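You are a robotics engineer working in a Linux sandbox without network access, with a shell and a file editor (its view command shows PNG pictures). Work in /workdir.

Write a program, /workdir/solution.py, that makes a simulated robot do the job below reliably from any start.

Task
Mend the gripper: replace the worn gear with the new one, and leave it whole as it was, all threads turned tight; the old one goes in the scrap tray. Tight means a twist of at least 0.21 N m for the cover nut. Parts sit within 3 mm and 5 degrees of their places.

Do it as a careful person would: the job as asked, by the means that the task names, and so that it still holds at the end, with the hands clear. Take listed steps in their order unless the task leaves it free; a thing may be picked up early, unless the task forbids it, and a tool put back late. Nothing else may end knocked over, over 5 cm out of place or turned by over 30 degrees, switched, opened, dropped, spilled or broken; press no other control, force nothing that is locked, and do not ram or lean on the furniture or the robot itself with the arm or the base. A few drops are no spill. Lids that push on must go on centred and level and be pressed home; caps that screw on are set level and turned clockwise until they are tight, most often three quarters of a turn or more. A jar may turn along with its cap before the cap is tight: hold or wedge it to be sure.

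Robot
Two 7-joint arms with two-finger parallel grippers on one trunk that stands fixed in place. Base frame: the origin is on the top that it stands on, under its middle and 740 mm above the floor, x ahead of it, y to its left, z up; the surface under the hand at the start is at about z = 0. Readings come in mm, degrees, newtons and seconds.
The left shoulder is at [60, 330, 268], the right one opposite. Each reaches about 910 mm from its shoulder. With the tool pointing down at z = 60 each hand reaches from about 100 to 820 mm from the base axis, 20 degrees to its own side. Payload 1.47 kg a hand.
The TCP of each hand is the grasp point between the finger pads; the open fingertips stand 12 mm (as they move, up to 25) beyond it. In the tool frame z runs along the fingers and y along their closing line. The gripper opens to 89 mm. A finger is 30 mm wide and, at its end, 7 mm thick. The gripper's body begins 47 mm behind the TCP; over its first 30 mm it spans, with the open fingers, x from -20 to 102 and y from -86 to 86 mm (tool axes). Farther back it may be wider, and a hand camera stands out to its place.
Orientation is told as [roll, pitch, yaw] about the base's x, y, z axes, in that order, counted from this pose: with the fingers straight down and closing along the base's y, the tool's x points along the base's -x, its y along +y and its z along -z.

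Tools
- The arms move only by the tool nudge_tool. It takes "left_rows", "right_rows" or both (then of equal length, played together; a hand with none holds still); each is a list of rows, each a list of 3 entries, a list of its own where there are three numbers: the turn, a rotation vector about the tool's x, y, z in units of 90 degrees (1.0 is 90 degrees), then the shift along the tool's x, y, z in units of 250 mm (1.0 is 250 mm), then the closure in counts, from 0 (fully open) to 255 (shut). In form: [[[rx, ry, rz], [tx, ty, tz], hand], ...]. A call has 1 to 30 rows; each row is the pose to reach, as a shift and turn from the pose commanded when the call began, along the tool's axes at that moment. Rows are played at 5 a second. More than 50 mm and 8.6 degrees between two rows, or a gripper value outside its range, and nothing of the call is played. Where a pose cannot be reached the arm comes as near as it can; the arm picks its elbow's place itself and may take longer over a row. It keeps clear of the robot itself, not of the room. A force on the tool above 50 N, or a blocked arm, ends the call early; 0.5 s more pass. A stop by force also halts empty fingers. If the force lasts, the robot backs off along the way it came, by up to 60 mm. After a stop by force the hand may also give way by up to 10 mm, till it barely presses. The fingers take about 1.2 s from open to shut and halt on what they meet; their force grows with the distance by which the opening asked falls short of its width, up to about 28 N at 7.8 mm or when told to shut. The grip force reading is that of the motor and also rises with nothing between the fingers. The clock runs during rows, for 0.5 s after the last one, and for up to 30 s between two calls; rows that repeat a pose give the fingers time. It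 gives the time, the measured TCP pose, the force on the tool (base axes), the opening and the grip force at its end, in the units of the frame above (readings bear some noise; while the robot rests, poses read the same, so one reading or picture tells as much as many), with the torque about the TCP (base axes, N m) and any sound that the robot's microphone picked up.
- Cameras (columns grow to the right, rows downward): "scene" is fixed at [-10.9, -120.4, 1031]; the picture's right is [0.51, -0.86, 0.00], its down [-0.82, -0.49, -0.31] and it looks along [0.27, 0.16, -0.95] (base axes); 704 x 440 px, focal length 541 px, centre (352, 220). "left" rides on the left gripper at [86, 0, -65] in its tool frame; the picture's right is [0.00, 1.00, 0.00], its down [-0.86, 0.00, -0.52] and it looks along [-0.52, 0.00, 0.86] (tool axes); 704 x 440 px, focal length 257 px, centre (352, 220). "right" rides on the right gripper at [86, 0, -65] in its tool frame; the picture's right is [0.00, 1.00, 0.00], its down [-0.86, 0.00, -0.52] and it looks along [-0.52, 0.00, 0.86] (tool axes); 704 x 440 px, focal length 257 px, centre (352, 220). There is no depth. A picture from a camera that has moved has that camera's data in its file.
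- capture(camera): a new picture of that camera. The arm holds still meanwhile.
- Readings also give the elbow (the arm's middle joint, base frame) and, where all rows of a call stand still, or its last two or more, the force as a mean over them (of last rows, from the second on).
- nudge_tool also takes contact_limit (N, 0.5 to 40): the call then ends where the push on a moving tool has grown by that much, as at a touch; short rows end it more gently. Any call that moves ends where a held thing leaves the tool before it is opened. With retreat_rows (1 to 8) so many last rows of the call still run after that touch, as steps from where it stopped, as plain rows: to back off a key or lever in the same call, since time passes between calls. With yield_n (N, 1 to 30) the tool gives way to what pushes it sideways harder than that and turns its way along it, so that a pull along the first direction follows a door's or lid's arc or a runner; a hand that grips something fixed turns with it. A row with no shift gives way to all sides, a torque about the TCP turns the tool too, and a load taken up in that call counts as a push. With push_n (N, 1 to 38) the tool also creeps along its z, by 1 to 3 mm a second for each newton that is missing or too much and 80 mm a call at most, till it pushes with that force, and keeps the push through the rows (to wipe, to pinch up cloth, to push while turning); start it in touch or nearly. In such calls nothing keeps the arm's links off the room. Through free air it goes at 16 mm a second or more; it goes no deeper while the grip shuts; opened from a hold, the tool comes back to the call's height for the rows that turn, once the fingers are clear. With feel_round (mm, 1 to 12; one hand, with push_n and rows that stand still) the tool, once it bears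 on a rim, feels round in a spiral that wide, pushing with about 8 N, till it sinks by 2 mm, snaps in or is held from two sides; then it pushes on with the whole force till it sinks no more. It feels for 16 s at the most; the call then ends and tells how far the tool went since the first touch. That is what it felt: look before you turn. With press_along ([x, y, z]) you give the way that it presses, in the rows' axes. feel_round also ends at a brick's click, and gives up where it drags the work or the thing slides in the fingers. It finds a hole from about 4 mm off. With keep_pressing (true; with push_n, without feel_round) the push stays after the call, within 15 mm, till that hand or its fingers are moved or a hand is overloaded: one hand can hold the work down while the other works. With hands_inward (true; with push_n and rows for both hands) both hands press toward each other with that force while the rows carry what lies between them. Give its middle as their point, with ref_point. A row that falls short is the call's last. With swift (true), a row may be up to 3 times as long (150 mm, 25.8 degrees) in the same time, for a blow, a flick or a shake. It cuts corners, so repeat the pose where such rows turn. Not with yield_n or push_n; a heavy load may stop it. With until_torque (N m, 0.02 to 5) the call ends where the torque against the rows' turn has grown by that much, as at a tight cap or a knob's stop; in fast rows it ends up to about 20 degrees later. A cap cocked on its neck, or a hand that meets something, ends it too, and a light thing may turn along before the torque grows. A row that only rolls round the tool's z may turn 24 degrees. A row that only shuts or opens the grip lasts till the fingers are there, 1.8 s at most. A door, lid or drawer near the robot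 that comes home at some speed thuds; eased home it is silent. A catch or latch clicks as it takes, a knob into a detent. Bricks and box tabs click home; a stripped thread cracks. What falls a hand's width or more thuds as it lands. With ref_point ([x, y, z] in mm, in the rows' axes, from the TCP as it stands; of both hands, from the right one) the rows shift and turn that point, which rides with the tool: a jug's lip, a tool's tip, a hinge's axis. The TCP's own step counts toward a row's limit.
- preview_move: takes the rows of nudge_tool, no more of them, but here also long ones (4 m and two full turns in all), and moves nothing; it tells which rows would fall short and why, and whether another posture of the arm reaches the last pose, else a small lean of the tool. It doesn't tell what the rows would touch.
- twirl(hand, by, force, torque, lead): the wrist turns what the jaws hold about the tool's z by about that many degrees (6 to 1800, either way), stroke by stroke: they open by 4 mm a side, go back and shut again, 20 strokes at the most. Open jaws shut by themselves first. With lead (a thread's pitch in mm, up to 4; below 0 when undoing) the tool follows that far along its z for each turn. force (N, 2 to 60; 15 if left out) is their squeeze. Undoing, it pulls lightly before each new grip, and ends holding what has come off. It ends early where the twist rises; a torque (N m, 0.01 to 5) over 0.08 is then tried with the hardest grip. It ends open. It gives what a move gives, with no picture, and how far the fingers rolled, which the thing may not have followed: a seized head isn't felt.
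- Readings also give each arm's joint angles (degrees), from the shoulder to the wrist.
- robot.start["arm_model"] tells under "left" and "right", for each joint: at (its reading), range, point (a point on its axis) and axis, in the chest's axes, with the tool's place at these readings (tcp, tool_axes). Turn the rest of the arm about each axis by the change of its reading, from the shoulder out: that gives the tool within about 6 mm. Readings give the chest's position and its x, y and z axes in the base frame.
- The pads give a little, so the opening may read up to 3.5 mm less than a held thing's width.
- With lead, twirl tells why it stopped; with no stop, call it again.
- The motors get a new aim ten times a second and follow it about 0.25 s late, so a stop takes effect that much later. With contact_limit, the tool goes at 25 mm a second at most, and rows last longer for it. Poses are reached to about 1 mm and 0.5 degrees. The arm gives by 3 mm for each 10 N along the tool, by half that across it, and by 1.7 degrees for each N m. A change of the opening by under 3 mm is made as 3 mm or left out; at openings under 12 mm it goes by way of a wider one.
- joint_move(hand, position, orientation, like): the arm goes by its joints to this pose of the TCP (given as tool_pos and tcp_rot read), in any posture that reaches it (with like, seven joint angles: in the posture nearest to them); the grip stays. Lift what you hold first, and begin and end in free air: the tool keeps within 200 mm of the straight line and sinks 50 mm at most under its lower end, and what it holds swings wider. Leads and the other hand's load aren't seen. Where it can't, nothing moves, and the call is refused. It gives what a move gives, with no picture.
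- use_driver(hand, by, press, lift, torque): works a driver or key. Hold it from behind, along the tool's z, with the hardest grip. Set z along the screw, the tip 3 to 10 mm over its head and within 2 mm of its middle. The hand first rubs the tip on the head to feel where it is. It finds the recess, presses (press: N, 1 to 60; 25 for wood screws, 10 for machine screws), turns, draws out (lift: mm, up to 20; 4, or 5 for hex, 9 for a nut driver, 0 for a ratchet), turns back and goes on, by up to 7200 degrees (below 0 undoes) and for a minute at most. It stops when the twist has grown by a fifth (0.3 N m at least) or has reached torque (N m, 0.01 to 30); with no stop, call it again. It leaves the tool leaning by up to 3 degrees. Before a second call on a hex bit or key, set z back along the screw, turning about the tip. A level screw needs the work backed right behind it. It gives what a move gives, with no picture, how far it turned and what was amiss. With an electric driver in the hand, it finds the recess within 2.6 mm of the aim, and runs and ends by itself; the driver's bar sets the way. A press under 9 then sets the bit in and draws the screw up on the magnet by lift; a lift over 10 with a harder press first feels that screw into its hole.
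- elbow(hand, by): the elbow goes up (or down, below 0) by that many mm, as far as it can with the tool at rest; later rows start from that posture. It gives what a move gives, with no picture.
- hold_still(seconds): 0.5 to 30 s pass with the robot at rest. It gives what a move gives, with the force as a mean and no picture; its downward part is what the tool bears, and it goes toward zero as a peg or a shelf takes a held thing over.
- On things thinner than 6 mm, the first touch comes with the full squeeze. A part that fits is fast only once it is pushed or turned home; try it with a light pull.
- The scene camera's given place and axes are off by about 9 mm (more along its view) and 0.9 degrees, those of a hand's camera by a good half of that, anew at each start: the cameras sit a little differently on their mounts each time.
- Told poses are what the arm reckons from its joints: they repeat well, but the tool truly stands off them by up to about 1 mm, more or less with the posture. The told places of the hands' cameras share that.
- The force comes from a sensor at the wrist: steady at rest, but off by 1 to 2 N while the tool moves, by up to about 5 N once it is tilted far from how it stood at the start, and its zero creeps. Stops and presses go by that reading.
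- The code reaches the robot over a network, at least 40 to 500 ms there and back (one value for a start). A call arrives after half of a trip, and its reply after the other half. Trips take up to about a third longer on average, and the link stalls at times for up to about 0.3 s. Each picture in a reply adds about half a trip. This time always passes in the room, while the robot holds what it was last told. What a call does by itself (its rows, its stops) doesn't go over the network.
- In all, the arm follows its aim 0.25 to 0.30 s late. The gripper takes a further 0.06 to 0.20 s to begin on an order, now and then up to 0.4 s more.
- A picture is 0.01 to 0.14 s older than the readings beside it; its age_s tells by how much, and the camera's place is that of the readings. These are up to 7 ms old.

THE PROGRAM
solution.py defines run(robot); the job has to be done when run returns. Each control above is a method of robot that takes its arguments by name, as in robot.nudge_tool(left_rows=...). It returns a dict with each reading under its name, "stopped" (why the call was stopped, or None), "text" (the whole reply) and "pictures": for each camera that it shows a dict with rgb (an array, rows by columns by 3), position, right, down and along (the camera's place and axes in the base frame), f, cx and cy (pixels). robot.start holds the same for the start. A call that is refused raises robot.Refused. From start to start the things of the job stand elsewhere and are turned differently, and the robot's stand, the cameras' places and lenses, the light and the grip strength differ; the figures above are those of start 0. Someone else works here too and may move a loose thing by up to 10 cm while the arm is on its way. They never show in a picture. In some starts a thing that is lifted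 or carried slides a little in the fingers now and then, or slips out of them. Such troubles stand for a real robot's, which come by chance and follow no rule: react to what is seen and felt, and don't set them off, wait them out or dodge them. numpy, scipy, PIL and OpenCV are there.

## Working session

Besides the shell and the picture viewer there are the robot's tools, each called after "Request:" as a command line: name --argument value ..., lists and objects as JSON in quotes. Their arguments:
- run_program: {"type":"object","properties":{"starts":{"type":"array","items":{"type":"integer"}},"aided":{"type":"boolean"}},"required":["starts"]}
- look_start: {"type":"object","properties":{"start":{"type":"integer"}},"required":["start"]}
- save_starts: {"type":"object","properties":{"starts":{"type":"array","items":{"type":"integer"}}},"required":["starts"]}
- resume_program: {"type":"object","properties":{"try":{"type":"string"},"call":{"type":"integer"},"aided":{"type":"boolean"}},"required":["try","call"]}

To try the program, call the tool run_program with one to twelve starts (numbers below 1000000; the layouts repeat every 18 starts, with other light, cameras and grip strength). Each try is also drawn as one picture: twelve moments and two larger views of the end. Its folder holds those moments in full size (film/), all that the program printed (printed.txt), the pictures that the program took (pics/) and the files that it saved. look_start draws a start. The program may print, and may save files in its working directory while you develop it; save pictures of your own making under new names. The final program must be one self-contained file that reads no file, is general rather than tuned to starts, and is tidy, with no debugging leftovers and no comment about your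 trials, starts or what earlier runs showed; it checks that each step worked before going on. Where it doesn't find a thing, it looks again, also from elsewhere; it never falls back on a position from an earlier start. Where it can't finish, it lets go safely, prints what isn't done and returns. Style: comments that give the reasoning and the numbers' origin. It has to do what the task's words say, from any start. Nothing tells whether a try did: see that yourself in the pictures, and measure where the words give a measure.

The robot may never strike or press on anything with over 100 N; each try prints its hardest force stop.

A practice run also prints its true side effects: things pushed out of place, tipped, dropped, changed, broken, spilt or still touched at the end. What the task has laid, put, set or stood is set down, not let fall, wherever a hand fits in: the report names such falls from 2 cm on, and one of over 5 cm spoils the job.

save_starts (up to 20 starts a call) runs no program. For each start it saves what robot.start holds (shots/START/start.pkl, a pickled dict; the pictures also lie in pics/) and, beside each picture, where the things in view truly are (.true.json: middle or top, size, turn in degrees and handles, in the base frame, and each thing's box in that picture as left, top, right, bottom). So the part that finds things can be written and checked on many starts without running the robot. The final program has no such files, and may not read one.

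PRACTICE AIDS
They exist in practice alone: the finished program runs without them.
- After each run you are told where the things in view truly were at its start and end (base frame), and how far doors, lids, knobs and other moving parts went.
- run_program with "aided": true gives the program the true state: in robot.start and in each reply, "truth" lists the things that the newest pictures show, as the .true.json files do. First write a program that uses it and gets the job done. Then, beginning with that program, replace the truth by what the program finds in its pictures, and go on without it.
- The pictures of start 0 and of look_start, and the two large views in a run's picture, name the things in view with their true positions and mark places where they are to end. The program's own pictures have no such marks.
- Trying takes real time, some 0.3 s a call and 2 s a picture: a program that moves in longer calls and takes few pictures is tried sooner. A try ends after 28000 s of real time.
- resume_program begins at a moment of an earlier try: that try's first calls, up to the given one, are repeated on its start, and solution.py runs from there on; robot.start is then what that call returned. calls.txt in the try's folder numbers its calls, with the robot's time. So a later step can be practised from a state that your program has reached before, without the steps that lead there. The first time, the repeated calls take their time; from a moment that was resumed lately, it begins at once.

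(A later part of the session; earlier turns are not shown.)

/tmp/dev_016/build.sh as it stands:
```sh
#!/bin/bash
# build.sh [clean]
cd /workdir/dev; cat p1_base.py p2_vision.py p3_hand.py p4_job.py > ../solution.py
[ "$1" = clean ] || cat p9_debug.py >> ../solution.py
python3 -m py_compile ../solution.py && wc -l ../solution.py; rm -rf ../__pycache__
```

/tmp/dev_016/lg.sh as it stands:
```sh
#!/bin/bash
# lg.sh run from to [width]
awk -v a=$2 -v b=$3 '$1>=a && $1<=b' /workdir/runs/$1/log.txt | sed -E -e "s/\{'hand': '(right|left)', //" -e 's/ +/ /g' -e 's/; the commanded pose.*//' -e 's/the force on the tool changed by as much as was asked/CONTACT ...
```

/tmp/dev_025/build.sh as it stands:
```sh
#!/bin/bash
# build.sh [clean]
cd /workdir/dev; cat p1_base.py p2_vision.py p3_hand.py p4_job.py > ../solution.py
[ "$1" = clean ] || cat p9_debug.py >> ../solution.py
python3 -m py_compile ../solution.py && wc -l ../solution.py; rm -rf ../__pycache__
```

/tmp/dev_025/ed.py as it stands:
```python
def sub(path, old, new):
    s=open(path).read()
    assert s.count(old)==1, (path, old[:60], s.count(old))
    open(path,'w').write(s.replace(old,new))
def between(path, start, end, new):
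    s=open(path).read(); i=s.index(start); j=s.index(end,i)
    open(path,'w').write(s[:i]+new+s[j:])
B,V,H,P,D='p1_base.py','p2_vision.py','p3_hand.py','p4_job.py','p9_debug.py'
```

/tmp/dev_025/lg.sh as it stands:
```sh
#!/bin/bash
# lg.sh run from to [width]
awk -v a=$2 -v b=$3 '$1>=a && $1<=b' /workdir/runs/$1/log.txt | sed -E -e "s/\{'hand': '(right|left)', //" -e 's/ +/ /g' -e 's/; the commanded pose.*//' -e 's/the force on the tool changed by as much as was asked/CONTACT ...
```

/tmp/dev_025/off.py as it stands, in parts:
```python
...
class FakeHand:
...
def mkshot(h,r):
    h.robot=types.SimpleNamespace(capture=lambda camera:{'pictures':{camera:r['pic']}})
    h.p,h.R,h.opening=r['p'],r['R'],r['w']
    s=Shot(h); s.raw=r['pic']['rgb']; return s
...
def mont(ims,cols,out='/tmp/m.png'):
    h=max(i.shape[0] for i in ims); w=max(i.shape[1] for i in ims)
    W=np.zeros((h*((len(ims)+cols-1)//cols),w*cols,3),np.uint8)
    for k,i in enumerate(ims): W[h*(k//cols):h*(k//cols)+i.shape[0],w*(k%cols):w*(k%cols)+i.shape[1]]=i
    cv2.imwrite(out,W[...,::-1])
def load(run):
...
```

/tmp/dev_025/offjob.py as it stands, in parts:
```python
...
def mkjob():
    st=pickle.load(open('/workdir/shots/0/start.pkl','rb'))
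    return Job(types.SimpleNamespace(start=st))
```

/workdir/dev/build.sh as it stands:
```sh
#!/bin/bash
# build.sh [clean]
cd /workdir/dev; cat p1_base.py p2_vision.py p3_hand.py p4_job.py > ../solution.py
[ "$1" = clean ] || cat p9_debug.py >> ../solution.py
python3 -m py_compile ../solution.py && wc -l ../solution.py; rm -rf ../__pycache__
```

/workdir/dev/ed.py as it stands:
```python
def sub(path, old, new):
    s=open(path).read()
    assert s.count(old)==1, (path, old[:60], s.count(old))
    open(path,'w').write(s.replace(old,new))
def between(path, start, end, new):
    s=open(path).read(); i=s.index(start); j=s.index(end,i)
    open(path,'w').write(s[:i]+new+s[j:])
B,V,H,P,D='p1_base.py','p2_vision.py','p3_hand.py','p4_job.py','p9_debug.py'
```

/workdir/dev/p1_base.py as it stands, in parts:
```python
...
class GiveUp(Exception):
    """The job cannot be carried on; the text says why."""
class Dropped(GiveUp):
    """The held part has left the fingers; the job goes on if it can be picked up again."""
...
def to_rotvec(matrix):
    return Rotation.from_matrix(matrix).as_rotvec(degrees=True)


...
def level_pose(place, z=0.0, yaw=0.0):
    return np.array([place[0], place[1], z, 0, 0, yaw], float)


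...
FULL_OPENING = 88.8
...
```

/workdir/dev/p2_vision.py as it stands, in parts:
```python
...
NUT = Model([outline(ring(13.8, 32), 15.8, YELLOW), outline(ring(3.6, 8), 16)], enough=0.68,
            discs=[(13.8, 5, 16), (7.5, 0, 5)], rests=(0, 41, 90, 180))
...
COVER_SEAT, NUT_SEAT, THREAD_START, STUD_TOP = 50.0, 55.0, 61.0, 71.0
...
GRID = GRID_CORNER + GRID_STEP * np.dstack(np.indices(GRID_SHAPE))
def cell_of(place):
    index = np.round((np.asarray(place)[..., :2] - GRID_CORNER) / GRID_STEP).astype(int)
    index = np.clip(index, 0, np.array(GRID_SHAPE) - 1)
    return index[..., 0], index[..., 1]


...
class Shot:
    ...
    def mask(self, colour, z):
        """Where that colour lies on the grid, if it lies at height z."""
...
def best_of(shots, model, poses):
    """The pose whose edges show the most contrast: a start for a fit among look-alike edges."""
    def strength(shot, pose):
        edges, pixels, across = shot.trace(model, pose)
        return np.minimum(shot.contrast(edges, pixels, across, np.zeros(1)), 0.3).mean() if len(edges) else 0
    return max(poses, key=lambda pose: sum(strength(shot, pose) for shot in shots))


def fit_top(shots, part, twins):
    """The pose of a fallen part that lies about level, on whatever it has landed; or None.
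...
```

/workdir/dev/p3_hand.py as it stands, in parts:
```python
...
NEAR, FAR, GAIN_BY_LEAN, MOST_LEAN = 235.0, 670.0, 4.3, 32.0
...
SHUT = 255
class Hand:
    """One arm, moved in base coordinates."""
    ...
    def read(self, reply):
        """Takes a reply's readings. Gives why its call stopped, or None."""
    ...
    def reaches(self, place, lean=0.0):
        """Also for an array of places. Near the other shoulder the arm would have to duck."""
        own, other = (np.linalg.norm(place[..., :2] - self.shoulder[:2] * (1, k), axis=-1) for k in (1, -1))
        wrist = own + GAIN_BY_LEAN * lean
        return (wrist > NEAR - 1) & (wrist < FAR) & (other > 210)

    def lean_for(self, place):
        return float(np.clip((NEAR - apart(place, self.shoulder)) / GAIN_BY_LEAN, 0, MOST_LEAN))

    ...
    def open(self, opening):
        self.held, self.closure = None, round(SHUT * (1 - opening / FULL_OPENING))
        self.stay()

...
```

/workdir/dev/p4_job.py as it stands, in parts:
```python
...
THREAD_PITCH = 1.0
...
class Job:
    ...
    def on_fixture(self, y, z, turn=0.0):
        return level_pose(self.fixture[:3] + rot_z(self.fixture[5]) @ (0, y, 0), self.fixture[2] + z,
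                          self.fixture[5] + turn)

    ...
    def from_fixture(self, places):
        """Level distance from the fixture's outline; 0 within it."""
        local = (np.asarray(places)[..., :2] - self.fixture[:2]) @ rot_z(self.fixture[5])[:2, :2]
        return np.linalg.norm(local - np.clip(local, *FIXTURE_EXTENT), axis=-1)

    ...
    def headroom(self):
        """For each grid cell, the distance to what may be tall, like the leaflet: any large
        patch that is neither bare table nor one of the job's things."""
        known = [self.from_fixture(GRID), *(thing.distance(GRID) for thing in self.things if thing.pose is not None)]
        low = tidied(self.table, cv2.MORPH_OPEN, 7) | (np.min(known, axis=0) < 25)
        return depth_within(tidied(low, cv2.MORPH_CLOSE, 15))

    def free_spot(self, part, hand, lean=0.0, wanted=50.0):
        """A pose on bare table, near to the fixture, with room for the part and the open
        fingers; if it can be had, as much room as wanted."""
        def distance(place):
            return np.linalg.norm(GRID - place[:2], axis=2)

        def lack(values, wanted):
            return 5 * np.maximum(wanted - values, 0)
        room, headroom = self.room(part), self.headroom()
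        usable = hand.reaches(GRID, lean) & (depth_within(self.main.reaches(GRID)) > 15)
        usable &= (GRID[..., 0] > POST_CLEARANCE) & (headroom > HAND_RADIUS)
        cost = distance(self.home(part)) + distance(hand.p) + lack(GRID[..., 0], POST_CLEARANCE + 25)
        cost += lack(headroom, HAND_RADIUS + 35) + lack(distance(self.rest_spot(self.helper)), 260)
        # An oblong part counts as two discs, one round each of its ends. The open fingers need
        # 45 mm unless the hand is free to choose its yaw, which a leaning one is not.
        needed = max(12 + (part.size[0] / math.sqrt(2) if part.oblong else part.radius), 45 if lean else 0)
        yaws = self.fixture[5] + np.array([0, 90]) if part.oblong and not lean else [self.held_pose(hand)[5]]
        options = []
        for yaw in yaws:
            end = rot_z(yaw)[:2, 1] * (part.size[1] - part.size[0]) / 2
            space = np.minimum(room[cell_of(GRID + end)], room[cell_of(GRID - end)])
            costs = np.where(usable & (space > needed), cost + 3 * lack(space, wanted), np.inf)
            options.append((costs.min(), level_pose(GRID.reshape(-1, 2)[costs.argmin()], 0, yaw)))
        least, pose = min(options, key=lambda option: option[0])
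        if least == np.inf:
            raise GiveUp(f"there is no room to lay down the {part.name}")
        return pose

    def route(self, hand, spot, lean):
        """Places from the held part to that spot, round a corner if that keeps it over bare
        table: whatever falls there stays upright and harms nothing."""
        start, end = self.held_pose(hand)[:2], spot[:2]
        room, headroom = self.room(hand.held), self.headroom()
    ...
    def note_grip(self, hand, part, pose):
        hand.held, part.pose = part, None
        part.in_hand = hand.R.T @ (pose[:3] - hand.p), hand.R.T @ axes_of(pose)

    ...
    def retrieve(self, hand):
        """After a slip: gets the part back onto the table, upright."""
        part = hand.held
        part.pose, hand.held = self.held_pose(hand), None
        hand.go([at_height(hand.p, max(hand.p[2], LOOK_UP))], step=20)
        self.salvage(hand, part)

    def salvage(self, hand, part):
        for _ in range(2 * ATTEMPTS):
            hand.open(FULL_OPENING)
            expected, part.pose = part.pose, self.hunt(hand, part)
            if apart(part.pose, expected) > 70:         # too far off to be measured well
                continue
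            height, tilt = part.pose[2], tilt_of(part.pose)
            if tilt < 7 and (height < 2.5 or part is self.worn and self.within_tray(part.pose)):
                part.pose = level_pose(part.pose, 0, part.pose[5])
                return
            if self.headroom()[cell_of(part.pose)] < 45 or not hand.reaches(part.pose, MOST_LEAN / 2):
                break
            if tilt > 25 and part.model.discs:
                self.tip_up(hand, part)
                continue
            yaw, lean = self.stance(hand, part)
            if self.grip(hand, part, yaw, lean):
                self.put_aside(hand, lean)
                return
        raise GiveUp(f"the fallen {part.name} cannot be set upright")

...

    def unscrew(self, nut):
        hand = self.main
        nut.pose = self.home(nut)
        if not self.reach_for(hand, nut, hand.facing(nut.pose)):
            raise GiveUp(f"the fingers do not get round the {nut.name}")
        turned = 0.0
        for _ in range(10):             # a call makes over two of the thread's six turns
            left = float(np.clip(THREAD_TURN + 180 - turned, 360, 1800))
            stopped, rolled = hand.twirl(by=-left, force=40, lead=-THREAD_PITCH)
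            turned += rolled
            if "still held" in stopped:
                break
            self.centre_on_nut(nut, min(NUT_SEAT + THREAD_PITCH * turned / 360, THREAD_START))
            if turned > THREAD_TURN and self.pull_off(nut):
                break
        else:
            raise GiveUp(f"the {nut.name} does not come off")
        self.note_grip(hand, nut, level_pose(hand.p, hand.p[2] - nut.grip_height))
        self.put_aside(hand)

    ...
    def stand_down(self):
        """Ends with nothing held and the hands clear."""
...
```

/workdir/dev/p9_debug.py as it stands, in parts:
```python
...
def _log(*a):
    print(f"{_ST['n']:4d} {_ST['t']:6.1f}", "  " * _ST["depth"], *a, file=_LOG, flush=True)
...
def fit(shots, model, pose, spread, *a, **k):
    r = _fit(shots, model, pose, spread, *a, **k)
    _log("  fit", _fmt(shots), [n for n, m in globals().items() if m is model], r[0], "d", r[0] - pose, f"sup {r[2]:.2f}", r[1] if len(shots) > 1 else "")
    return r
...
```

```bash
cd /workdir; cat dev/off.py dev/offjob.py; cat runs/049_start126/pics/104_right.json; ls shots | tr '\n' ' '; dev/lg.sh 050_start132 76 100 200
```

```text
# offline helpers
import sys,pickle,json,glob,types,time
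import numpy as np
src=open('/workdir/dev/p1_base.py').read()+open('/workdir/dev/p2_vision.py').read()
exec(src)
np.set_printoptions(precision=2,suppress=True,linewidth=200)
import math
a_=math.asin(0.517)
class FakeHand:
    def __init__(s,side):
        s.side=side; s.mount=np.zeros(6); s.table_tint=None; s.camera_place=np.array([86.3,0,-64.5])
        s.camera_axes=np.array([[0,1,0],[-math.cos(a_),0,-math.sin(a_)],[-math.sin(a_),0,math.cos(a_)]]).T
def mkshot(h,r):
    h.robot=types.SimpleNamespace(capture=lambda camera:{'pictures':{camera:r['pic']}})
    h.p,h.R,h.opening=r['p'],r['R'],r['w']
    s=Shot(h); s.raw=r['pic']['rgb']; return s
def draw(s,items,sc=2,crop=None):
    im=cv2.resize(s.raw,None,fx=sc,fy=sc,interpolation=cv2.INTER_CUBIC)
    for model,pose in items:
        e,px,_=s.trace(model,pose)
        for p in px: cv2.circle(im,tuple(((p+.5)*sc-.5).round().astype(int)),1,(255,0,255),-1)
    if crop is not None:
        c=((s.project(np.array(crop[0],float))+.5)*sc).astype(int); h=crop[1]
        im=cv2.getRectSubPix(im,(2*h,2*h),(float(c[0]),float(c[1])))
    return im
def mont(ims,cols,out='/tmp/m.png'):
    h=max(i.shape[0] for i in ims); w=max(i.shape[1] for i in ims)
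    W=np.zeros((h*((len(ims)+cols-1)//cols),w*cols,3),np.uint8)
    for k,i in enumerate(ims): W[h*(k//cols):h*(k//cols)+i.shape[0],w*(k%cols):w*(k%cols)+i.shape[1]]=i
    cv2.imwrite(out,W[...,::-1])
def load(run):
    d='/workdir/runs/'+run
    rec=pickle.load(open(d+'/rec.pkl','rb'))
    files=sorted(f for f in glob.glob(d+'/pics/*.png') if '/000_' not in f)
    out=[]
    for r,f in zip(rec,files):
        r['pic']['rgb']=cv2.imread(f)[...,::-1].copy(); r['file']=f
        h=FakeHand(r['side']); h.mount=r['mount']; h.table_tint=r['tint']; h.camera_place,h.camera_axes=r['cam']
        s=mkshot(h,r); s.r=r; out.append(s)
    return out
def true(s,name): return [t for t in (s.r['truth'] or []) if t['name']==name]
exec(open('/workdir/dev/off.py').read())
exec(open('/workdir/dev/p3_hand.py').read()+open('/workdir/dev/p4_job.py').read())
def mkjob():
    st=pickle.load(open('/workdir/shots/0/start.pkl','rb'))
    return Job(types.SimpleNamespace(start=st))
{"position": [458.1, 165.1, 233.5], "right": [-0.1989, -0.98, -0.0016], "down": [-0.838, 0.1691, 0.5188], "along": [-0.5081, 0.1046, -0.8549], "f": 256.6, "cx": 352.0, "cy": 220.0, "age_s": 0.111}0 1 10 11 12 13 14 15 16 17 2 3 4 5 6 7 8 85 9  76 551.2 . nudge r 6r p [210.4, -19.8, 115.1] [-0.1, 0.1, -55.6] w 46.7 g 0.0 F [0.0, 0.0, -0.1] Tz 0.0 e 547 q [8, -24, 57, 150, 28, 47, -82] 
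 76 551.2 > take_off (cover) 
 76 551.2 > take_hold (cover) 
 76 551.2 > grip (right,cover,244.45) 
 76 551.2 > reach_for (right,cover,244.45,0.00) 
 77 552.6 . nudge r 2r p [210.5, -19.8, 115.0] [-0.1, 0.0, -55.6] w 55.9 g 0.1 F [0.0, 0.0, -0.1] Tz -0.01 e 547 q [8, -24, 57, 150, 28, 47, -82] 
 78 555.4 . nudge r 10r p [274.9, 119.9, 115.1] [0.2, -0.1, -115.6] w 55.9 g 0.0 F [-0.2, 0.1, 0.1] Tz -0.01 e 510 q [-55, -30, 114, 118, 34, 54, -24] 
 79 557.9 . nudge r 8r {'contact_limit': 8} p [275.7, 119.9, 81.4] [0.2, -0.1, -115.6] w 55.9 g 0.0 F [0.3, 0.1, 0.3] Tz 0.0 e 498 q [-59, -34, 118, 119, 39, 51, -27] 
 79 557.9 < reach_for True
 80 559.6 . nudge r 2r p [275.5, 119.9, 81.5] [0.1, -0.1, -115.6] w 35.7 g 22.9 F [-0.5, 0.5, 0.7] Tz 0.02 e 498 q [-59, -34, 118, 119, 39, 51, -27] 
 80 559.6 < grip True
 80 559.6 > put_aside (right) 
 80 559.6 > lift_out (right) 
 81 563.1 . nudge r 13r {'contact_limit': 15} p [276.0, 120.4, 115.8] [0.2, -0.1, -115.6] w 35.7 g 23.0 F [-0.2, 0.0, -1.6] Tz 0.0 e 509 q [-55, -31, 114, 118, 35, 55, -24] 
 81 563.1 > lay_down (right,0.00) 
 81 563.1 > free_spot (cover,right,0.00) 
 81 563.1 < free_spot [276. -94. 0. 0. 0. 450.03]
 81 563.1 > carry (right,[276. -94. 0. 0. 0. 450.03],334.40,0.00) 
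 82 567.8 . nudge r 15r p [275.0, -93.7, 69.3] [0.3, 0.0, -25.8] w 35.7 g 22.2 F [0.2, 0.2, -1.6] Tz -0.01 e 560 q [3, -16, 48, 158, 21, 34, -122] 
 82 567.8 > lower (right,0) 
 83 569.8 . nudge r 6r {'contact_limit': 5} p [275.3, -94.2, 45.3] [0.3, 0.1, -25.9] w 35.7 g 22.9 F [0.1, 0.1, -1.3] Tz -0.01 e 563 q [0, -9, 51, 159, 16, 27, -118] 
 84 572.5 . nudge r 11r {'contact_limit': 3.5} p [275.8, -94.0, 32.2] [0.3, 0.0, -25.9] w 35.7 g 23.1 F [0.1, 0.0, -1.5] Tz 0.0 e 563 q [-3, -5, 52, 160, 10, 23, -114] stop@9: CONTACT
 84 572.5 < lower 0.64
 84 572.5 > let_go (right,cover) 
 85 574.1 . nudge r 2r p [275.7, -94.1, 32.0] [0.3, 0.1, -25.9] w 56.2 g 0.1 F [0.1, 0.2, 0.3] Tz 0.0 e 563 q [-3, -5, 52, 160, 10, 23, -114] 
 86 576.2 . nudge r 6r p [275.5, -93.8, 115.1] [0.3, 0.0, -25.9] w 56.2 g 0.1 F [0.3, 0.0, 0.4] Tz -0.01 e 551 q [7, -25, 42, 156, 23, 45, -124] 
 86 576.2 > scrap_worn_gear () 
 86 576.2 > take_hold (worn gear) 
 86 576.2 > grip (right,worn gear,244.45) 
 86 576.2 > reach_for (right,worn gear,244.45,0.00) 
 87 577.8 . nudge r 2r p [275.5, -93.9, 114.9] [0.3, 0.0, -25.9] w 38.4 g 0.1 F [0.4, 0.0, 0.3] Tz -0.01 e 551 q [7, -25, 42, 156, 23, 45, -124] 
 88 581.4 . nudge r 14r p [274.0, 120.7, 114.2] [-0.1, -0.3, -115.3] w 38.4 g 0.0 F [0.0, -0.1, 0.2] Tz -0.01 e 526 q [14, 23, 54, 118, -24, 50, 17] 
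 89 584.0 . nudge r 9r {'contact_limit': 8} p [274.7, 120.3, 75.4] [-0.1, -0.3, -115.2] w 38.4 g 0.0 F [0.0, -0.1, 0.4] Tz 0.0 e 513 q [18, 27, 50, 120, -29, 46, 20] 
 89 584.0 < reach_for True
 90 585.8 . nudge r 2r p [274.8, 120.3, 75.6] [-0.1, -0.2, -115.2] w 17.9 g 22.7 F [0.4, -0.1, 0.6] Tz 0.0 e 513 q [18, 27, 50, 120, -29, 46, 20] 
 90 585.8 < grip True
 90 585.8 > lift_out (right) 
 91 590.0 . nudge r 17r {'contact_limit': 15} p [274.4, 120.0, 120.5] [-0.1, -0.3, -115.2] w 17.9 g 22.8 F [0.2, 0.1, -0.2] Tz 0.0 e 529 q [14, 22, 54, 118, -22, 51, 16] 
 91 590.0 > carry (right,[ 223.72 -244.5 0. 0. 0. -0.31],207.58,11.64) 
 92 596.1 . nudge r 25r p [264.6, -222.4, 73.4] [0.1, -10.7, -149.5] w 17.5 g 23.1 F [0.2, 0.1, 0.0] Tz 0.0 e 545 q [-8, -28, 41, 165, 23, 50, -20] 
 93 597.5 . nudge r 3r p [230.0, -240.9, 73.1] [-0.3, -11.5, -152.6] w 17.5 g 22.6 F [0.4, 0.0, 0.0] Tz 0.0 e 525 q [-4, -38, 38, 171, 27, 56, -20] 
 93 597.5 > find (right,scrap tray) 
 93 597.5 > approach (right,[ 223.72 -244.5 75. ],207.58,11.64) 
 94 598.9 . nudge r 2r p [223.3, -244.6, 74.6] [-0.2, -11.5, -152.6] w 17.5 g 23.2 F [0.3, 0.0, 0.2] Tz -0.01 e 518 q [-2, -41, 37, 173, 27, 58, -20] 
 95 598.9 > spot (shot95,scrap tray,False) 
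 95 598.9 fit (shot95) ['TRAY'] [ 234.82 -260.47 0. 0. 0. 180.07] d [3.82 3.53 0. 0. 0. 0.07] sup 0.78 
 95 598.9 < spot [ 234.82 -260.47 0. 0. 0. 0.07]
 95 598.9 > approach (right,[ 234.82 -260.47 75. ],201.70,10.84) 
 96 600.7 . nudge r 2r p [234.2, -260.8, 74.8] [0.0, -11.0, -158.2] w 17.5 g 22.8 F [0.1, 0.2, 0.4] Tz 0.0 e 521 q [-6, -40, 35, 173, 26, 56, -19] 
 97 600.7 > spot (shot97,scrap tray,False) 
 97 600.7 fit (shot97) ['TRAY'] [ 234.64 -259.94 0. 0. 0. 0.07] d [3.64 2.06 0. 0. 0. 0.07] sup 0.77 
 97 600.7 < spot [ 234.64 -259.94 0. 0. 0. 0.07]
 97 600.7 < find True
 97 600.7 > carry (right,[ 234.64 -259.94 0. 0. 0. 0.07],201.87,10.83) 
 98 602.6 . nudge r 2r p [240.8, -256.7, 73.8] [0.0, -10.9, -158.2] w 17.5 g 22.6 F [0.2, -0.2, 0.3] Tz -0.01 e 526 q [-8, -38, 36, 171, 26, 55, -19] 
 98 602.6 > lower (right,4.00) 
 99 604.4 . nudge r 5r {'contact_limit': 5} p [240.7, -257.4, 54.1] [0.0, -11.0, -158.2] w 17.5 g 23.1 F [0.1, 0.1, 0.2] Tz 0.0 e 538 q [-9, -32, 38, 172, 27, 49, -19] 
 100 606.8 . nudge r 11r {'contact_limit': 3.5} p [241.4, -257.1, 43.3] [0.0, -10.9, -158.2] w 17.1 g 22.9 F [0.2, 0.0, 1.0] Tz 0.0 e 544 q [-9, -29, 40, 173, 27, 45, -18] stop@8: CONTACT
 100 606.8 < lower 3.31
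 100 606.8 > let_go (right,worn gear) 
```

```bash
cd /workdir; python3 - <<'E'
from PIL import Image
names=[('049_start126',n) for n in (104,106,109)]+[('049_start132',n) for n in (112,114,116,168,170,172)]
W=Image.new('RGB',(3*480,3*330))
for i,(r,n) in enumerate(names):
    im=Image.open(f'runs/{r}/pics/{n:03d}_right.png').crop((160,20,544,284)).resize((480,330),Image.LANCZOS)
    W.paste(im,(i%3*480,i//3*330))
W.save('/tmp/m.png')
E
```

```text
(no output)
```

View /tmp/m.png

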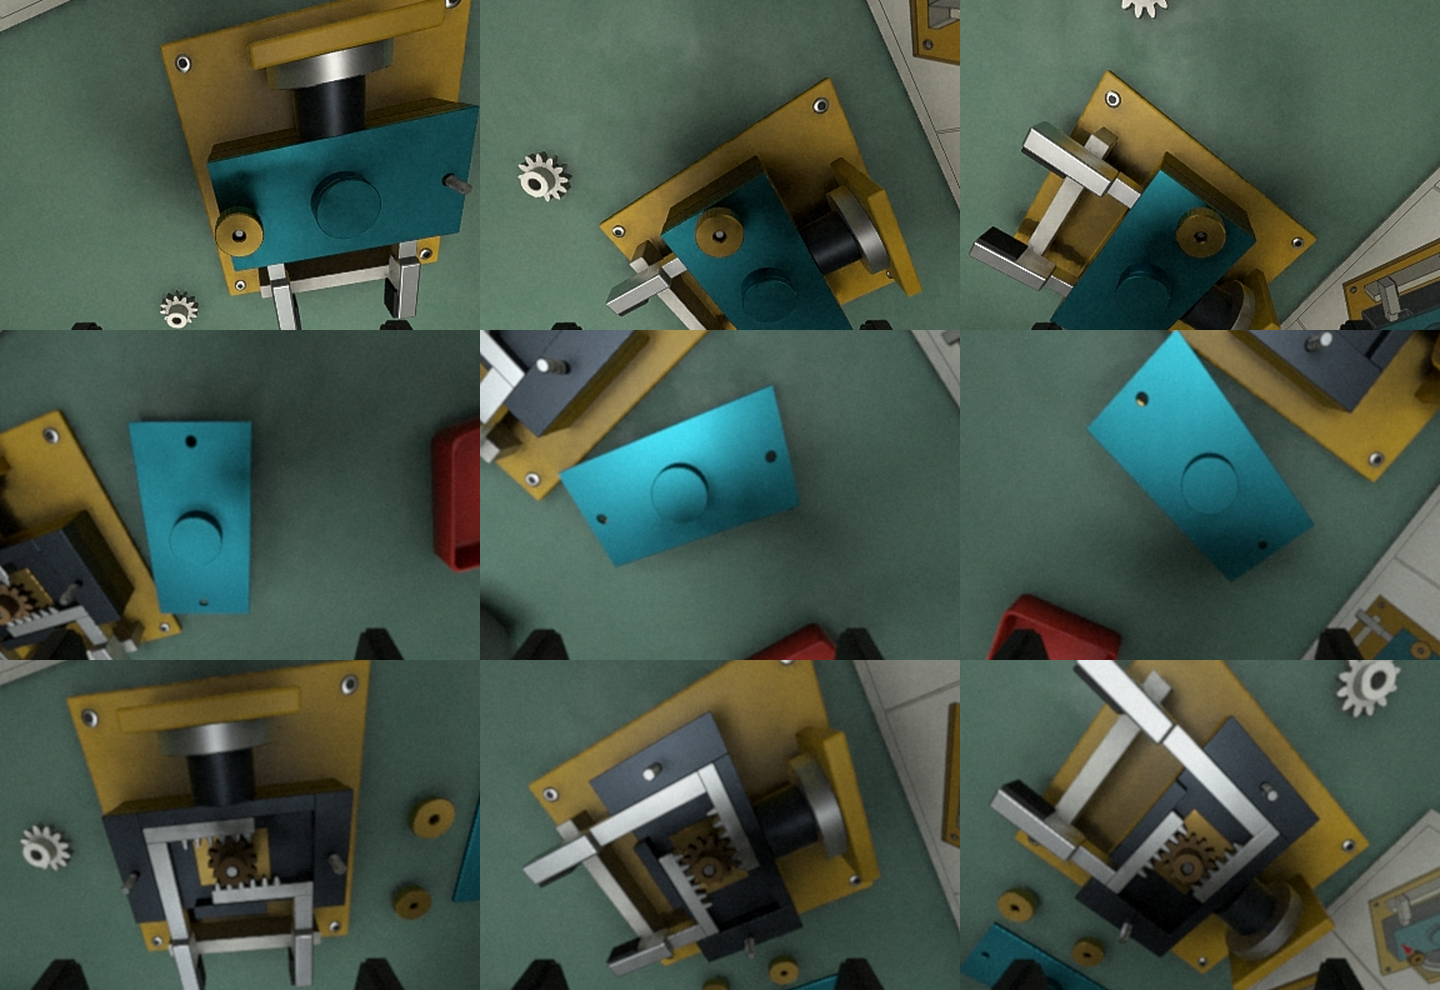

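Request:
save_starts --starts '[126,132]'

```text
shots/126: start.pkl, pics/000_scene.true.json, pics/000_right.true.json, pics/000_left.true.json
shots/132: start.pkl, pics/000_scene.true.json, pics/000_right.true.json, pics/000_left.true.json
```

```bash
cd /workdir/dev; cat > offclean.py <<'E'
exec(open('/workdir/dev/offjob.py').read())
def load_clean(run, twin, w=88.8):
    """pictures of a run without harness; mounts etc. from a harness run of the same start"""
    rec=pickle.load(open(f'/workdir/runs/{twin}/rec.pkl','rb'))
    last={r['side']:r for r in rec}; out={}
    for f in sorted(glob.glob(f'/workdir/runs/{run}/pics/*.png')):
        if '/000_' in f: continue
        side=f[:-4].split('_')[-1]; r0=last[side]; pic=json.load(open(f[:-4]+'.json'))
        pic['rgb']=cv2.imread(f)[...,::-1].copy()
        h=FakeHand(side); h.mount=r0['mount']; h.table_tint=r0['tint']; h.camera_place,h.camera_axes=r0['cam']
        R=Rotation.from_matrix(np.c_[pic['right'],pic['down'],pic['along']]).as_matrix()@h.camera_axes.T
        out[int(f.split('/')[-1][:3])]=mkshot(h,dict(pic=pic,p=np.array(pic['position'])-R@h.camera_place,R=R,w=w))
    return out,last
E
cat > /tmp/t.py <<'E'
exec(open('/workdir/dev/offclean.py').read())
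for st,ns,name in ((126,(104,106,109),'second nut'),(132,(168,170,172),'worn gear')):
    S,last=load_clean(f'049_start{st}',f'050_start{st}')
    job=mkjob(); job.fixture=last['right']['fixture']
    for n,s in S.items():
        if n<50: job.table|=s.mask('table',0)
    part=[t for t in job.things if t.name==name][0]
    for t in job.things: t.pose=last['right']['poses'][t.name]
    part.pose=job.home(part)+(0,0,20,0,0,0)
    shots=[S[n] for n in ns]
    pose=fit_top(shots,part,[]); print(st,job.fixture,'found',pose,'headroom',job.headroom()[cell_of(part.pose)])
    print([s.p for s in shots])
    for rise in (0,6,12):
        home=job.home(part)
        p=best_of(shots,part.model,[home+(0,0,rise,0,0,t) for t in range(-15,15,5)])
        print(rise,fit(shots,part.model,p,(0.5,0.5,3,0,0,3 if part.period else 0),(4,2,1.5))[::2], [round(fit([s],part.model,p,(0.5,0.5,3,0,0,3 if part.period else 0),(4,2,1.5))[2],2) for s in shots])
    hr=job.headroom(); cv2.imwrite(f'/tmp/h{st}.png',np.dstack([job.table*120,np.clip(hr*2,0,255),(job.from_fixture(GRID)==0)*255]).astype(np.uint8)[::-1,::-1])
mont([cv2.imread(f'/tmp/h{s}.png') for s in (126,132)],1)
E
python3 /tmp/t.py
```

```text
126 [374.37 120.32   0.01   0.     0.     0.06] found [373.69 182.56  61.97  -1.09  -1.23   0.  ] headroom 146.0
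[array([372.9 , 182.99, 170.01]), array([373.23, 182.3 , 170.38]), array([373.22, 181.64, 170.05])]
0 (array([373.73, 182.29,  56.98,   0.  ,   0.  ,  -9.94]), np.float64(0.16666666666666666)) [np.float64(0.22), np.float64(0.28), np.float64(0.72)]
6 (array([373.57, 182.51,  61.85,   0.  ,   0.  ,  10.06]), np.float64(0.625)) [np.float64(0.4), np.float64(0.75), np.float64(0.82)]
12 (array([373.58, 182.58,  62.05,   0.  ,   0.  ,   5.06]), np.float64(0.6166666666666667)) [np.float64(0.32), np.float64(0.65), np.float64(0.78)]
132 [274.99 120.05  -0.06   0.     0.   360.03] found None headroom 136.3938
[array([276.75, 121.94, 170.36]), array([275.85, 121.02, 170.1 ]), array([276.01, 120.22, 170.21])]
0 (array([274.73, 120.43,  38.5 ,   0.  ,   0.  , 360.9 ]), np.float64(0.40955631399317405)) [np.float64(0.4), np.float64(0.48), np.float64(0.58)]
6 (array([274.7 , 120.04,  43.77,   0.  ,   0.  , 349.93]), np.float64(0.2696245733788396)) [np.float64(0.29), np.float64(0.29), np.float64(0.34)]
12 (array([274.59, 119.88,  51.74,   0.  ,   0.  , 365.15]), np.float64(0.30689655172413793)) [np.float64(0.32), np.float64(0.29), np.float64(0.35)]
```

View /tmp/m.png

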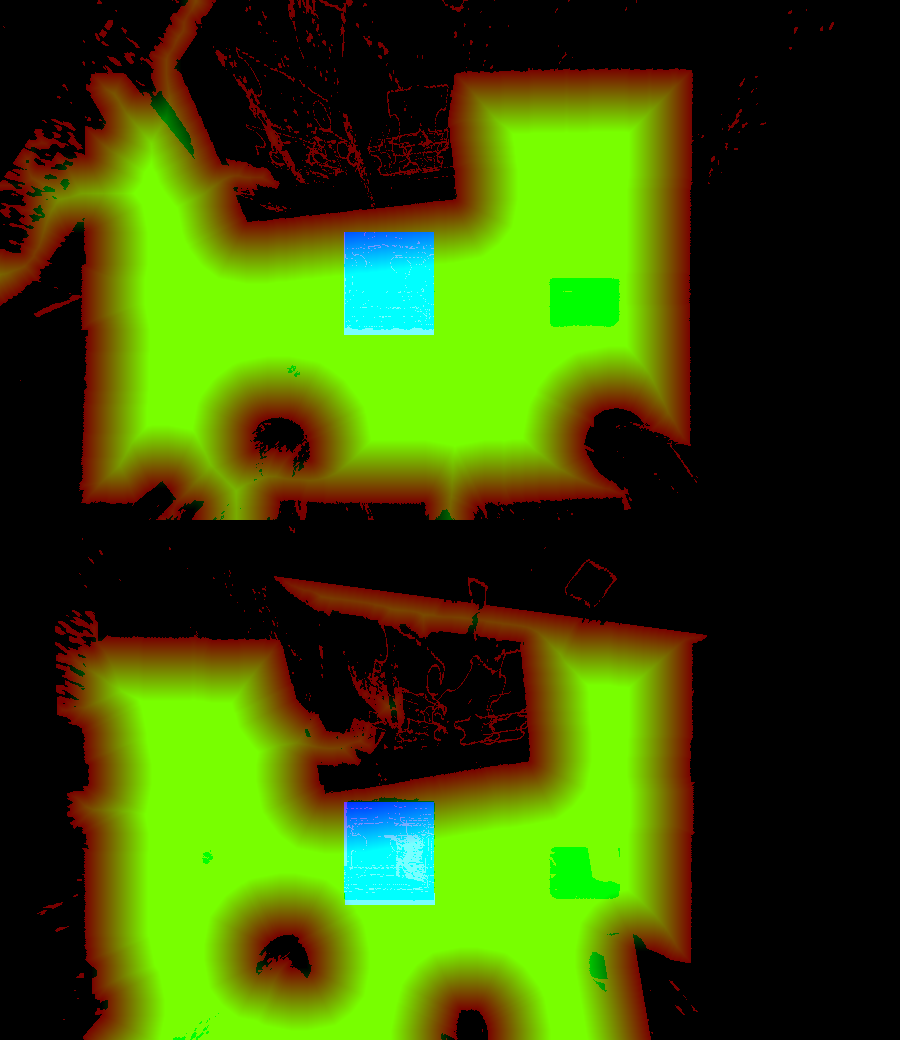

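```bash
cd /workdir; cat > solution.py <<'E'
def run(robot):
    print(" | ".join(l for l in robot.start["text"].split("\n") if not l.startswith(("left", "chest")))[:900])
E
```

```text
(no output)
```

Request:
resume_program --try "049_start126" --call 75

```text
start 126: the program ran to its end; ended at 522 s after 0 calls; force stops 0; side effects: grip nut0 is still touched; picture: runs/052_start126/film.png
truly, at the start (base frame, mm): short jaw middle [316.0, 103.0, 46.0], turned -90.0 degrees; long jaw middle [336.0, 137.0, 46.0], turned -90.0 degrees; new gear middle [202.0, 304.0, 11.0], turned -178.0 degrees; gripper cover middle [375.0, 120.0, 60.0], turned -90.0 degrees; cover nut middle [375.0, 182.0, 63.0], turned -90.0 degrees; cover nut middle [375.0, 58.0, 63.0], turned -90.0 degrees; grip scrap top [335.0, -260.0, 4.0], turned -90.0 degrees; gripper leaflet middle [608.0, 202.0, 133.0], turned -84.0 degrees; scrap tray middle [335.0, -260.0, 15.0], turned -90.0 degrees
truly, at the end (base frame, mm): short jaw middle [316.0, 103.0, 46.0], turned -90.0 degrees; long jaw middle [336.0, 137.0, 46.0], turned -90.0 degrees; new gear middle [274.0, 259.0, 11.0], turned 174.0 degrees; gripper cover middle [375.0, 120.0, 60.0], turned -90.0 degrees; cover nut middle [375.0, 183.0, 76.0], turned -68.0 degrees; cover nut middle [375.0, -20.0, 8.0], turned 11.0 degrees; grip scrap top [335.0, -260.0, 4.0], turned -90.0 degrees; gripper leaflet middle [608.0, 202.0, 133.0], turned -84.0 degrees
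t: 521.7 | right_tool_pos: [374.5, 182.4, 98.3] | right_tcp_rot: [0.2, -0.1, -61.5] | right_contact_force: [-0.2, -0.3, -0.2] | right_wrist_torque: [0.0, -0.04, 0.0] | right_gripper_width: 27.1 | right_grip_force: 27.7 | right_joint angles: [35.8, 36.3, 28.3, 92.9, -20.0, 55.8, -47.7] | right_elbow: [215.9, -187.0, 476.8] | right joints allow a turn about the tool's z of: [260.0, -140.0]
```

Request:
resume_program --try "049_start126" --call 76

```text
start 126: the program ran to its end; ended at 523 s after 0 calls; force stops 0; side effects: none; picture: runs/053_start126/film.png
truly, at the start (base frame, mm): short jaw middle [316.0, 103.0, 46.0], turned -90.0 degrees; long jaw middle [336.0, 137.0, 46.0], turned -90.0 degrees; new gear middle [202.0, 304.0, 11.0], turned -178.0 degrees; gripper cover middle [375.0, 120.0, 60.0], turned -90.0 degrees; cover nut middle [375.0, 182.0, 63.0], turned -90.0 degrees; cover nut middle [375.0, 58.0, 63.0], turned -90.0 degrees; grip scrap top [335.0, -260.0, 4.0], turned -90.0 degrees; gripper leaflet middle [608.0, 202.0, 133.0], turned -84.0 degrees; scrap tray middle [335.0, -260.0, 15.0], turned -90.0 degrees
truly, at the end (base frame, mm): short jaw middle [316.0, 103.0, 46.0], turned -90.0 degrees; long jaw middle [336.0, 137.0, 46.0], turned -90.0 degrees; new gear middle [274.0, 259.0, 11.0], turned 174.0 degrees; gripper cover middle [375.0, 120.0, 60.0], turned -90.0 degrees; cover nut middle [375.0, 182.0, 69.0], turned -60.0 degrees; cover nut middle [375.0, -20.0, 8.0], turned 11.0 degrees; grip scrap top [335.0, -260.0, 4.0], turned -90.0 degrees; gripper leaflet middle [608.0, 202.0, 133.0], turned -84.0 degrees
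t: 523.3 | right_tool_pos: [374.6, 182.6, 112.8] | right_tcp_rot: [0.3, -0.1, -61.5] | right_contact_force: [-0.1, -0.1, 0.5] | right_wrist_torque: [0.0, -0.03, 0.01] | right_gripper_width: 0.0 | right_grip_force: 8.6 | right_joint angles: [35.5, 35.1, 28.7, 92.3, -19.4, 57.4, -48.1] | right_elbow: [212.9, -190.0, 480.8] | right joints allow a turn about the tool's z of: [260.0, -140.0] | stopped in row 6 (right hand): the held thing left the tool; the commanded pose is now the measured one
```

```bash
cd /workdir; dev/build.sh clean
```

```text
1417 ../solution.py
```

```bash
cd /workdir/dev; python3 - <<'E'
exec(open('ed.py').read())
sub(P,'''                return pose
        raise GiveUp(f"the {part.name} is not to be found")

    def held_pose''','''                return pose
        if self.from_fixture(part.pose) == 0:       # back in its dark place it hardly shows: touch has to tell
            return self.on_fixture(part.y, THREAD_START if part.model is NUT else part.seat)
        raise GiveUp(f"the {part.name} is not to be found")

    def held_pose''')
sub(P,'''            if self.headroom()[cell_of(part.pose)] < 45 or not hand.reaches(part.pose, MOST_LEAN / 2):
                break
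''','''            if part.model is NUT and math.dist(part.pose[:3], self.on_fixture(part.y, THREAD_START)[:3]) < 3:
                self.unscrew(part, THREAD_START)        # back on its stud, where the thread may have caught it
                return
            if self.headroom()[cell_of(part.pose)] < 45 or not hand.reaches(part.pose, hand.lean_for(part.pose)):
                break
''')
sub(P,'''    def unscrew(self, nut):
        hand = self.main
        nut.pose = self.home(nut)
''','''    def unscrew(self, nut, foot=NUT_SEAT):
        hand = self.main
        nut.pose = self.on_fixture(nut.y, foot)
''')
sub(P,'''        turned = 0.0
        for _ in range(10):             # a call''','''        turned = 360 * (foot - NUT_SEAT) / THREAD_PITCH
        for _ in range(10):             # a call''')
E
cat > p8_inject.py <<'E'

# ---- practice only: let go of the held part at random moments of a lift or carry
import os
_RNG = np.random.default_rng(int.from_bytes(os.urandom(4), "little")); _INJ = {"left": 5, "p": 0.2}
_play = Hand.play
def _slippy(self, poses, **options):
    way = np.linalg.norm(poses[-1][0] - self.aim_p)
    ctx = _ST["ctx"][-1] if _ST["ctx"] else ""
    if self.held and _INJ["left"] and way > 10 and ctx in ("lift_out", "carry", "approach") and _RNG.random() < _INJ["p"]:
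        _INJ["left"] -= 1
        k = int(_RNG.integers(1, len(poses))); part = self.held
        wide = round(SHUT * (1 - (part.width + 14) / FULL_OPENING))
        some = (poses + poses[-1:] * 3)[:k + 3]
        rows = [[(to_rotvec(self.aim_R.T @ R) / 90).tolist(), (self.aim_R.T @ (p - self.aim_p) / 250).tolist(),
                 self.closure if i < k - 1 else wide] for i, (p, R) in enumerate(some[:30])]
        self.read(self.robot.nudge_tool(**{self.side + "_rows": rows}))
        self.closure = wide; self.aim_p, self.aim_R = self.p, self.R
        _log("INJECT", part.name, ctx, k, len(poses)); print(f"inj {_ST['n']} {part.name} {ctx};", end=" ")
        raise Dropped(f"the {part.name} is lost")
    return _play(self, poses, **options)
Hand.play = _slippy
E
cat > mkstate.py <<'E'
exec(open('/workdir/dev/offclean.py').read())
st=int(sys.argv[1])
S,last=load_clean(f'049_start{st}',f'050_start{st}')
job=mkjob()
for n,s in S.items():
    if n<50: job.table|=s.mask('table',0)
rec=pickle.load(open(f'/workdir/runs/050_start{st}/rec.pkl','rb'))
r=[r for r in rec if r['side']=='right' and 'scrap_worn_gear' in r['ctx']][0]
print(r['poses'])
pickle.dump(dict(table=job.table,fixture=r['fixture'],mounts={k:v['mount'] for k,v in last.items()},tints={k:v['tint'] for k,v in last.items()},poses=r['poses']),open(f'/workdir/dev/state{st}.pkl','wb'))
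E
python3 mkstate.py 126; python3 mkstate.py 132
cat > exp_res.py <<'E'
# ---- experiment: carry on from a recorded slip
def _run(robot):
    now = robot.start
    no = 126 if now["right_tool_pos"][0] > 330 else 132
    st = pickle.load(open(f"/workdir/dev/state{no}.pkl", "rb"))
    robot.start = pickle.load(open(f"/workdir/shots/{no}/start.pkl", "rb"))
    job = Job(robot)
    job.helper, job.main = job.hands
    for h in job.hands:
        h.read(now); h.aim_p, h.aim_R = h.p, h.R
        h.mount, h.table_tint = st["mounts"][h.side], st["tints"][h.side]
    job.table, job.fixture, job.first_phase = st["table"], st["fixture"], 0.0
    for t in job.things: t.pose = st["poses"][t.name]
    hand, part = job.main, job.nuts[1] if no == 126 else job.worn
    if no == 126: job.cover.pose, job.worn.pose = job.home(job.cover), job.home(job.worn)
    hand.closure = SHUT
    job.note_grip(hand, part, level_pose(hand.p, hand.p[2] - part.grip_height))
    try:
        job.retrieve(hand)
        print(part.name, part.pose)
    except GiveUp as e: print("Stopped", e)
    job.stand_down()
E
./build.sh; cat exp_res.py >> ../solution.py
```

```text
{'scrap tray': array([ 326.1 , -256.09,    0.  ,    0.  ,    0.  ,   -0.26]), 'cover': array([201.74, 119.63,   0.  ,   0.  ,   0.  ,   0.06]), 'worn gear': None, 'new gear': array([274.07, 259.45,   0.  ,   0.  ,   0.  ,  24.18]), 'first nut': array([374.57, -19.19,   0.  ,   0.  ,   0.  , -76.3 ]), 'second nut': array([343.01, 259.79,   0.  ,   0.  ,   0.  ,  -8.8 ])}
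{'scrap tray': array([ 223.72, -244.5 ,    0.  ,    0.  ,    0.  ,   -0.31]), 'cover': array([275.9 , -93.87,   0.  ,   0.  ,   0.  ,  89.73]), 'worn gear': None, 'new gear': array([ 284.75,  259.62,    0.  ,    0.  ,    0.  , -176.79]), 'first nut': array([274.61, -20.71,   0.  ,   0.  ,   0.  , -85.3 ]), 'second nut': array([210.34, -20.29,   0.  ,   0.  ,   0.  ,   7.8 ])}
1499 ../solution.py
```

Request:
resume_program --try "049_start126" --call 76

```text
start 126: the program ran to its end; ended at 613 s after 25 calls; force stops 0; side effects: none; picture: runs/054_start126/film.png
truly, at the start (base frame, mm): short jaw middle [316.0, 103.0, 46.0], turned -90.0 degrees; long jaw middle [336.0, 137.0, 46.0], turned -90.0 degrees; new gear middle [202.0, 304.0, 11.0], turned -178.0 degrees; gripper cover middle [375.0, 120.0, 60.0], turned -90.0 degrees; cover nut middle [375.0, 182.0, 63.0], turned -90.0 degrees; cover nut middle [375.0, 58.0, 63.0], turned -90.0 degrees; grip scrap top [335.0, -260.0, 4.0], turned -90.0 degrees; gripper leaflet middle [608.0, 202.0, 133.0], turned -84.0 degrees; scrap tray middle [335.0, -260.0, 15.0], turned -90.0 degrees
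truly, at the end (base frame, mm): short jaw middle [316.0, 103.0, 46.0], turned -90.0 degrees; long jaw middle [336.0, 137.0, 46.0], turned -90.0 degrees; new gear middle [274.0, 259.0, 11.0], turned 174.0 degrees; gripper cover middle [375.0, 120.0, 60.0], turned -90.0 degrees; cover nut middle [344.0, 261.0, 8.0], turned -49.0 degrees; cover nut middle [375.0, -20.0, 8.0], turned 11.0 degrees; gripper leaflet middle [608.0, 202.0, 133.0], turned -84.0 degrees
second nut [343.7  259.82   0.     0.     0.    -8.5 ]
calls 25 t 613.0
```

Request:
resume_program --try "049_start132" --call 134

```text
start 132: the program ran to its end; ended at 779 s after 28 calls; force stops 0; side effects: none; picture: runs/055_start132/film.png
truly, at the start (base frame, mm): short jaw middle [216.0, 102.0, 46.0], turned -90.0 degrees; long jaw middle [237.0, 137.0, 46.0], turned -90.0 degrees; new gear middle [265.0, 478.0, 11.0], turned -93.0 degrees; gripper cover middle [275.0, 120.0, 60.0], turned -90.0 degrees; cover nut middle [275.0, 182.0, 63.0], turned -90.0 degrees; cover nut middle [275.0, 58.0, 63.0], turned -90.0 degrees; grip scrap top [235.0, -260.0, 4.0], turned -90.0 degrees; gripper leaflet middle [513.0, 62.0, 133.0], turned -81.0 degrees
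truly, at the end (base frame, mm): short jaw middle [216.0, 102.0, 46.0], turned -90.0 degrees; long jaw middle [237.0, 137.0, 46.0], turned -90.0 degrees; new gear middle [285.0, 261.0, 11.0], turned -57.0 degrees; gripper cover middle [276.0, -94.0, 11.0], turned 0.0 degrees; cover nut middle [210.0, -18.0, 8.0], turned -31.0 degrees; cover nut middle [279.0, -20.0, 8.0], turned -43.0 degrees; worn gear middle [330.0, -12.0, 11.0], turned -88.0 degrees; grip scrap top [235.0, -260.0, 4.0], turned -90.0 degrees; gripper leaflet middle [513.0, 62.0, 133.0], turned -81.0 degrees; scrap tray middle [235.0, -260.0, 15.0], turned -90.0 degrees
worn gear [330.52 -12.06   0.     0.     0.     0.53]
calls 28 t 778.7
```

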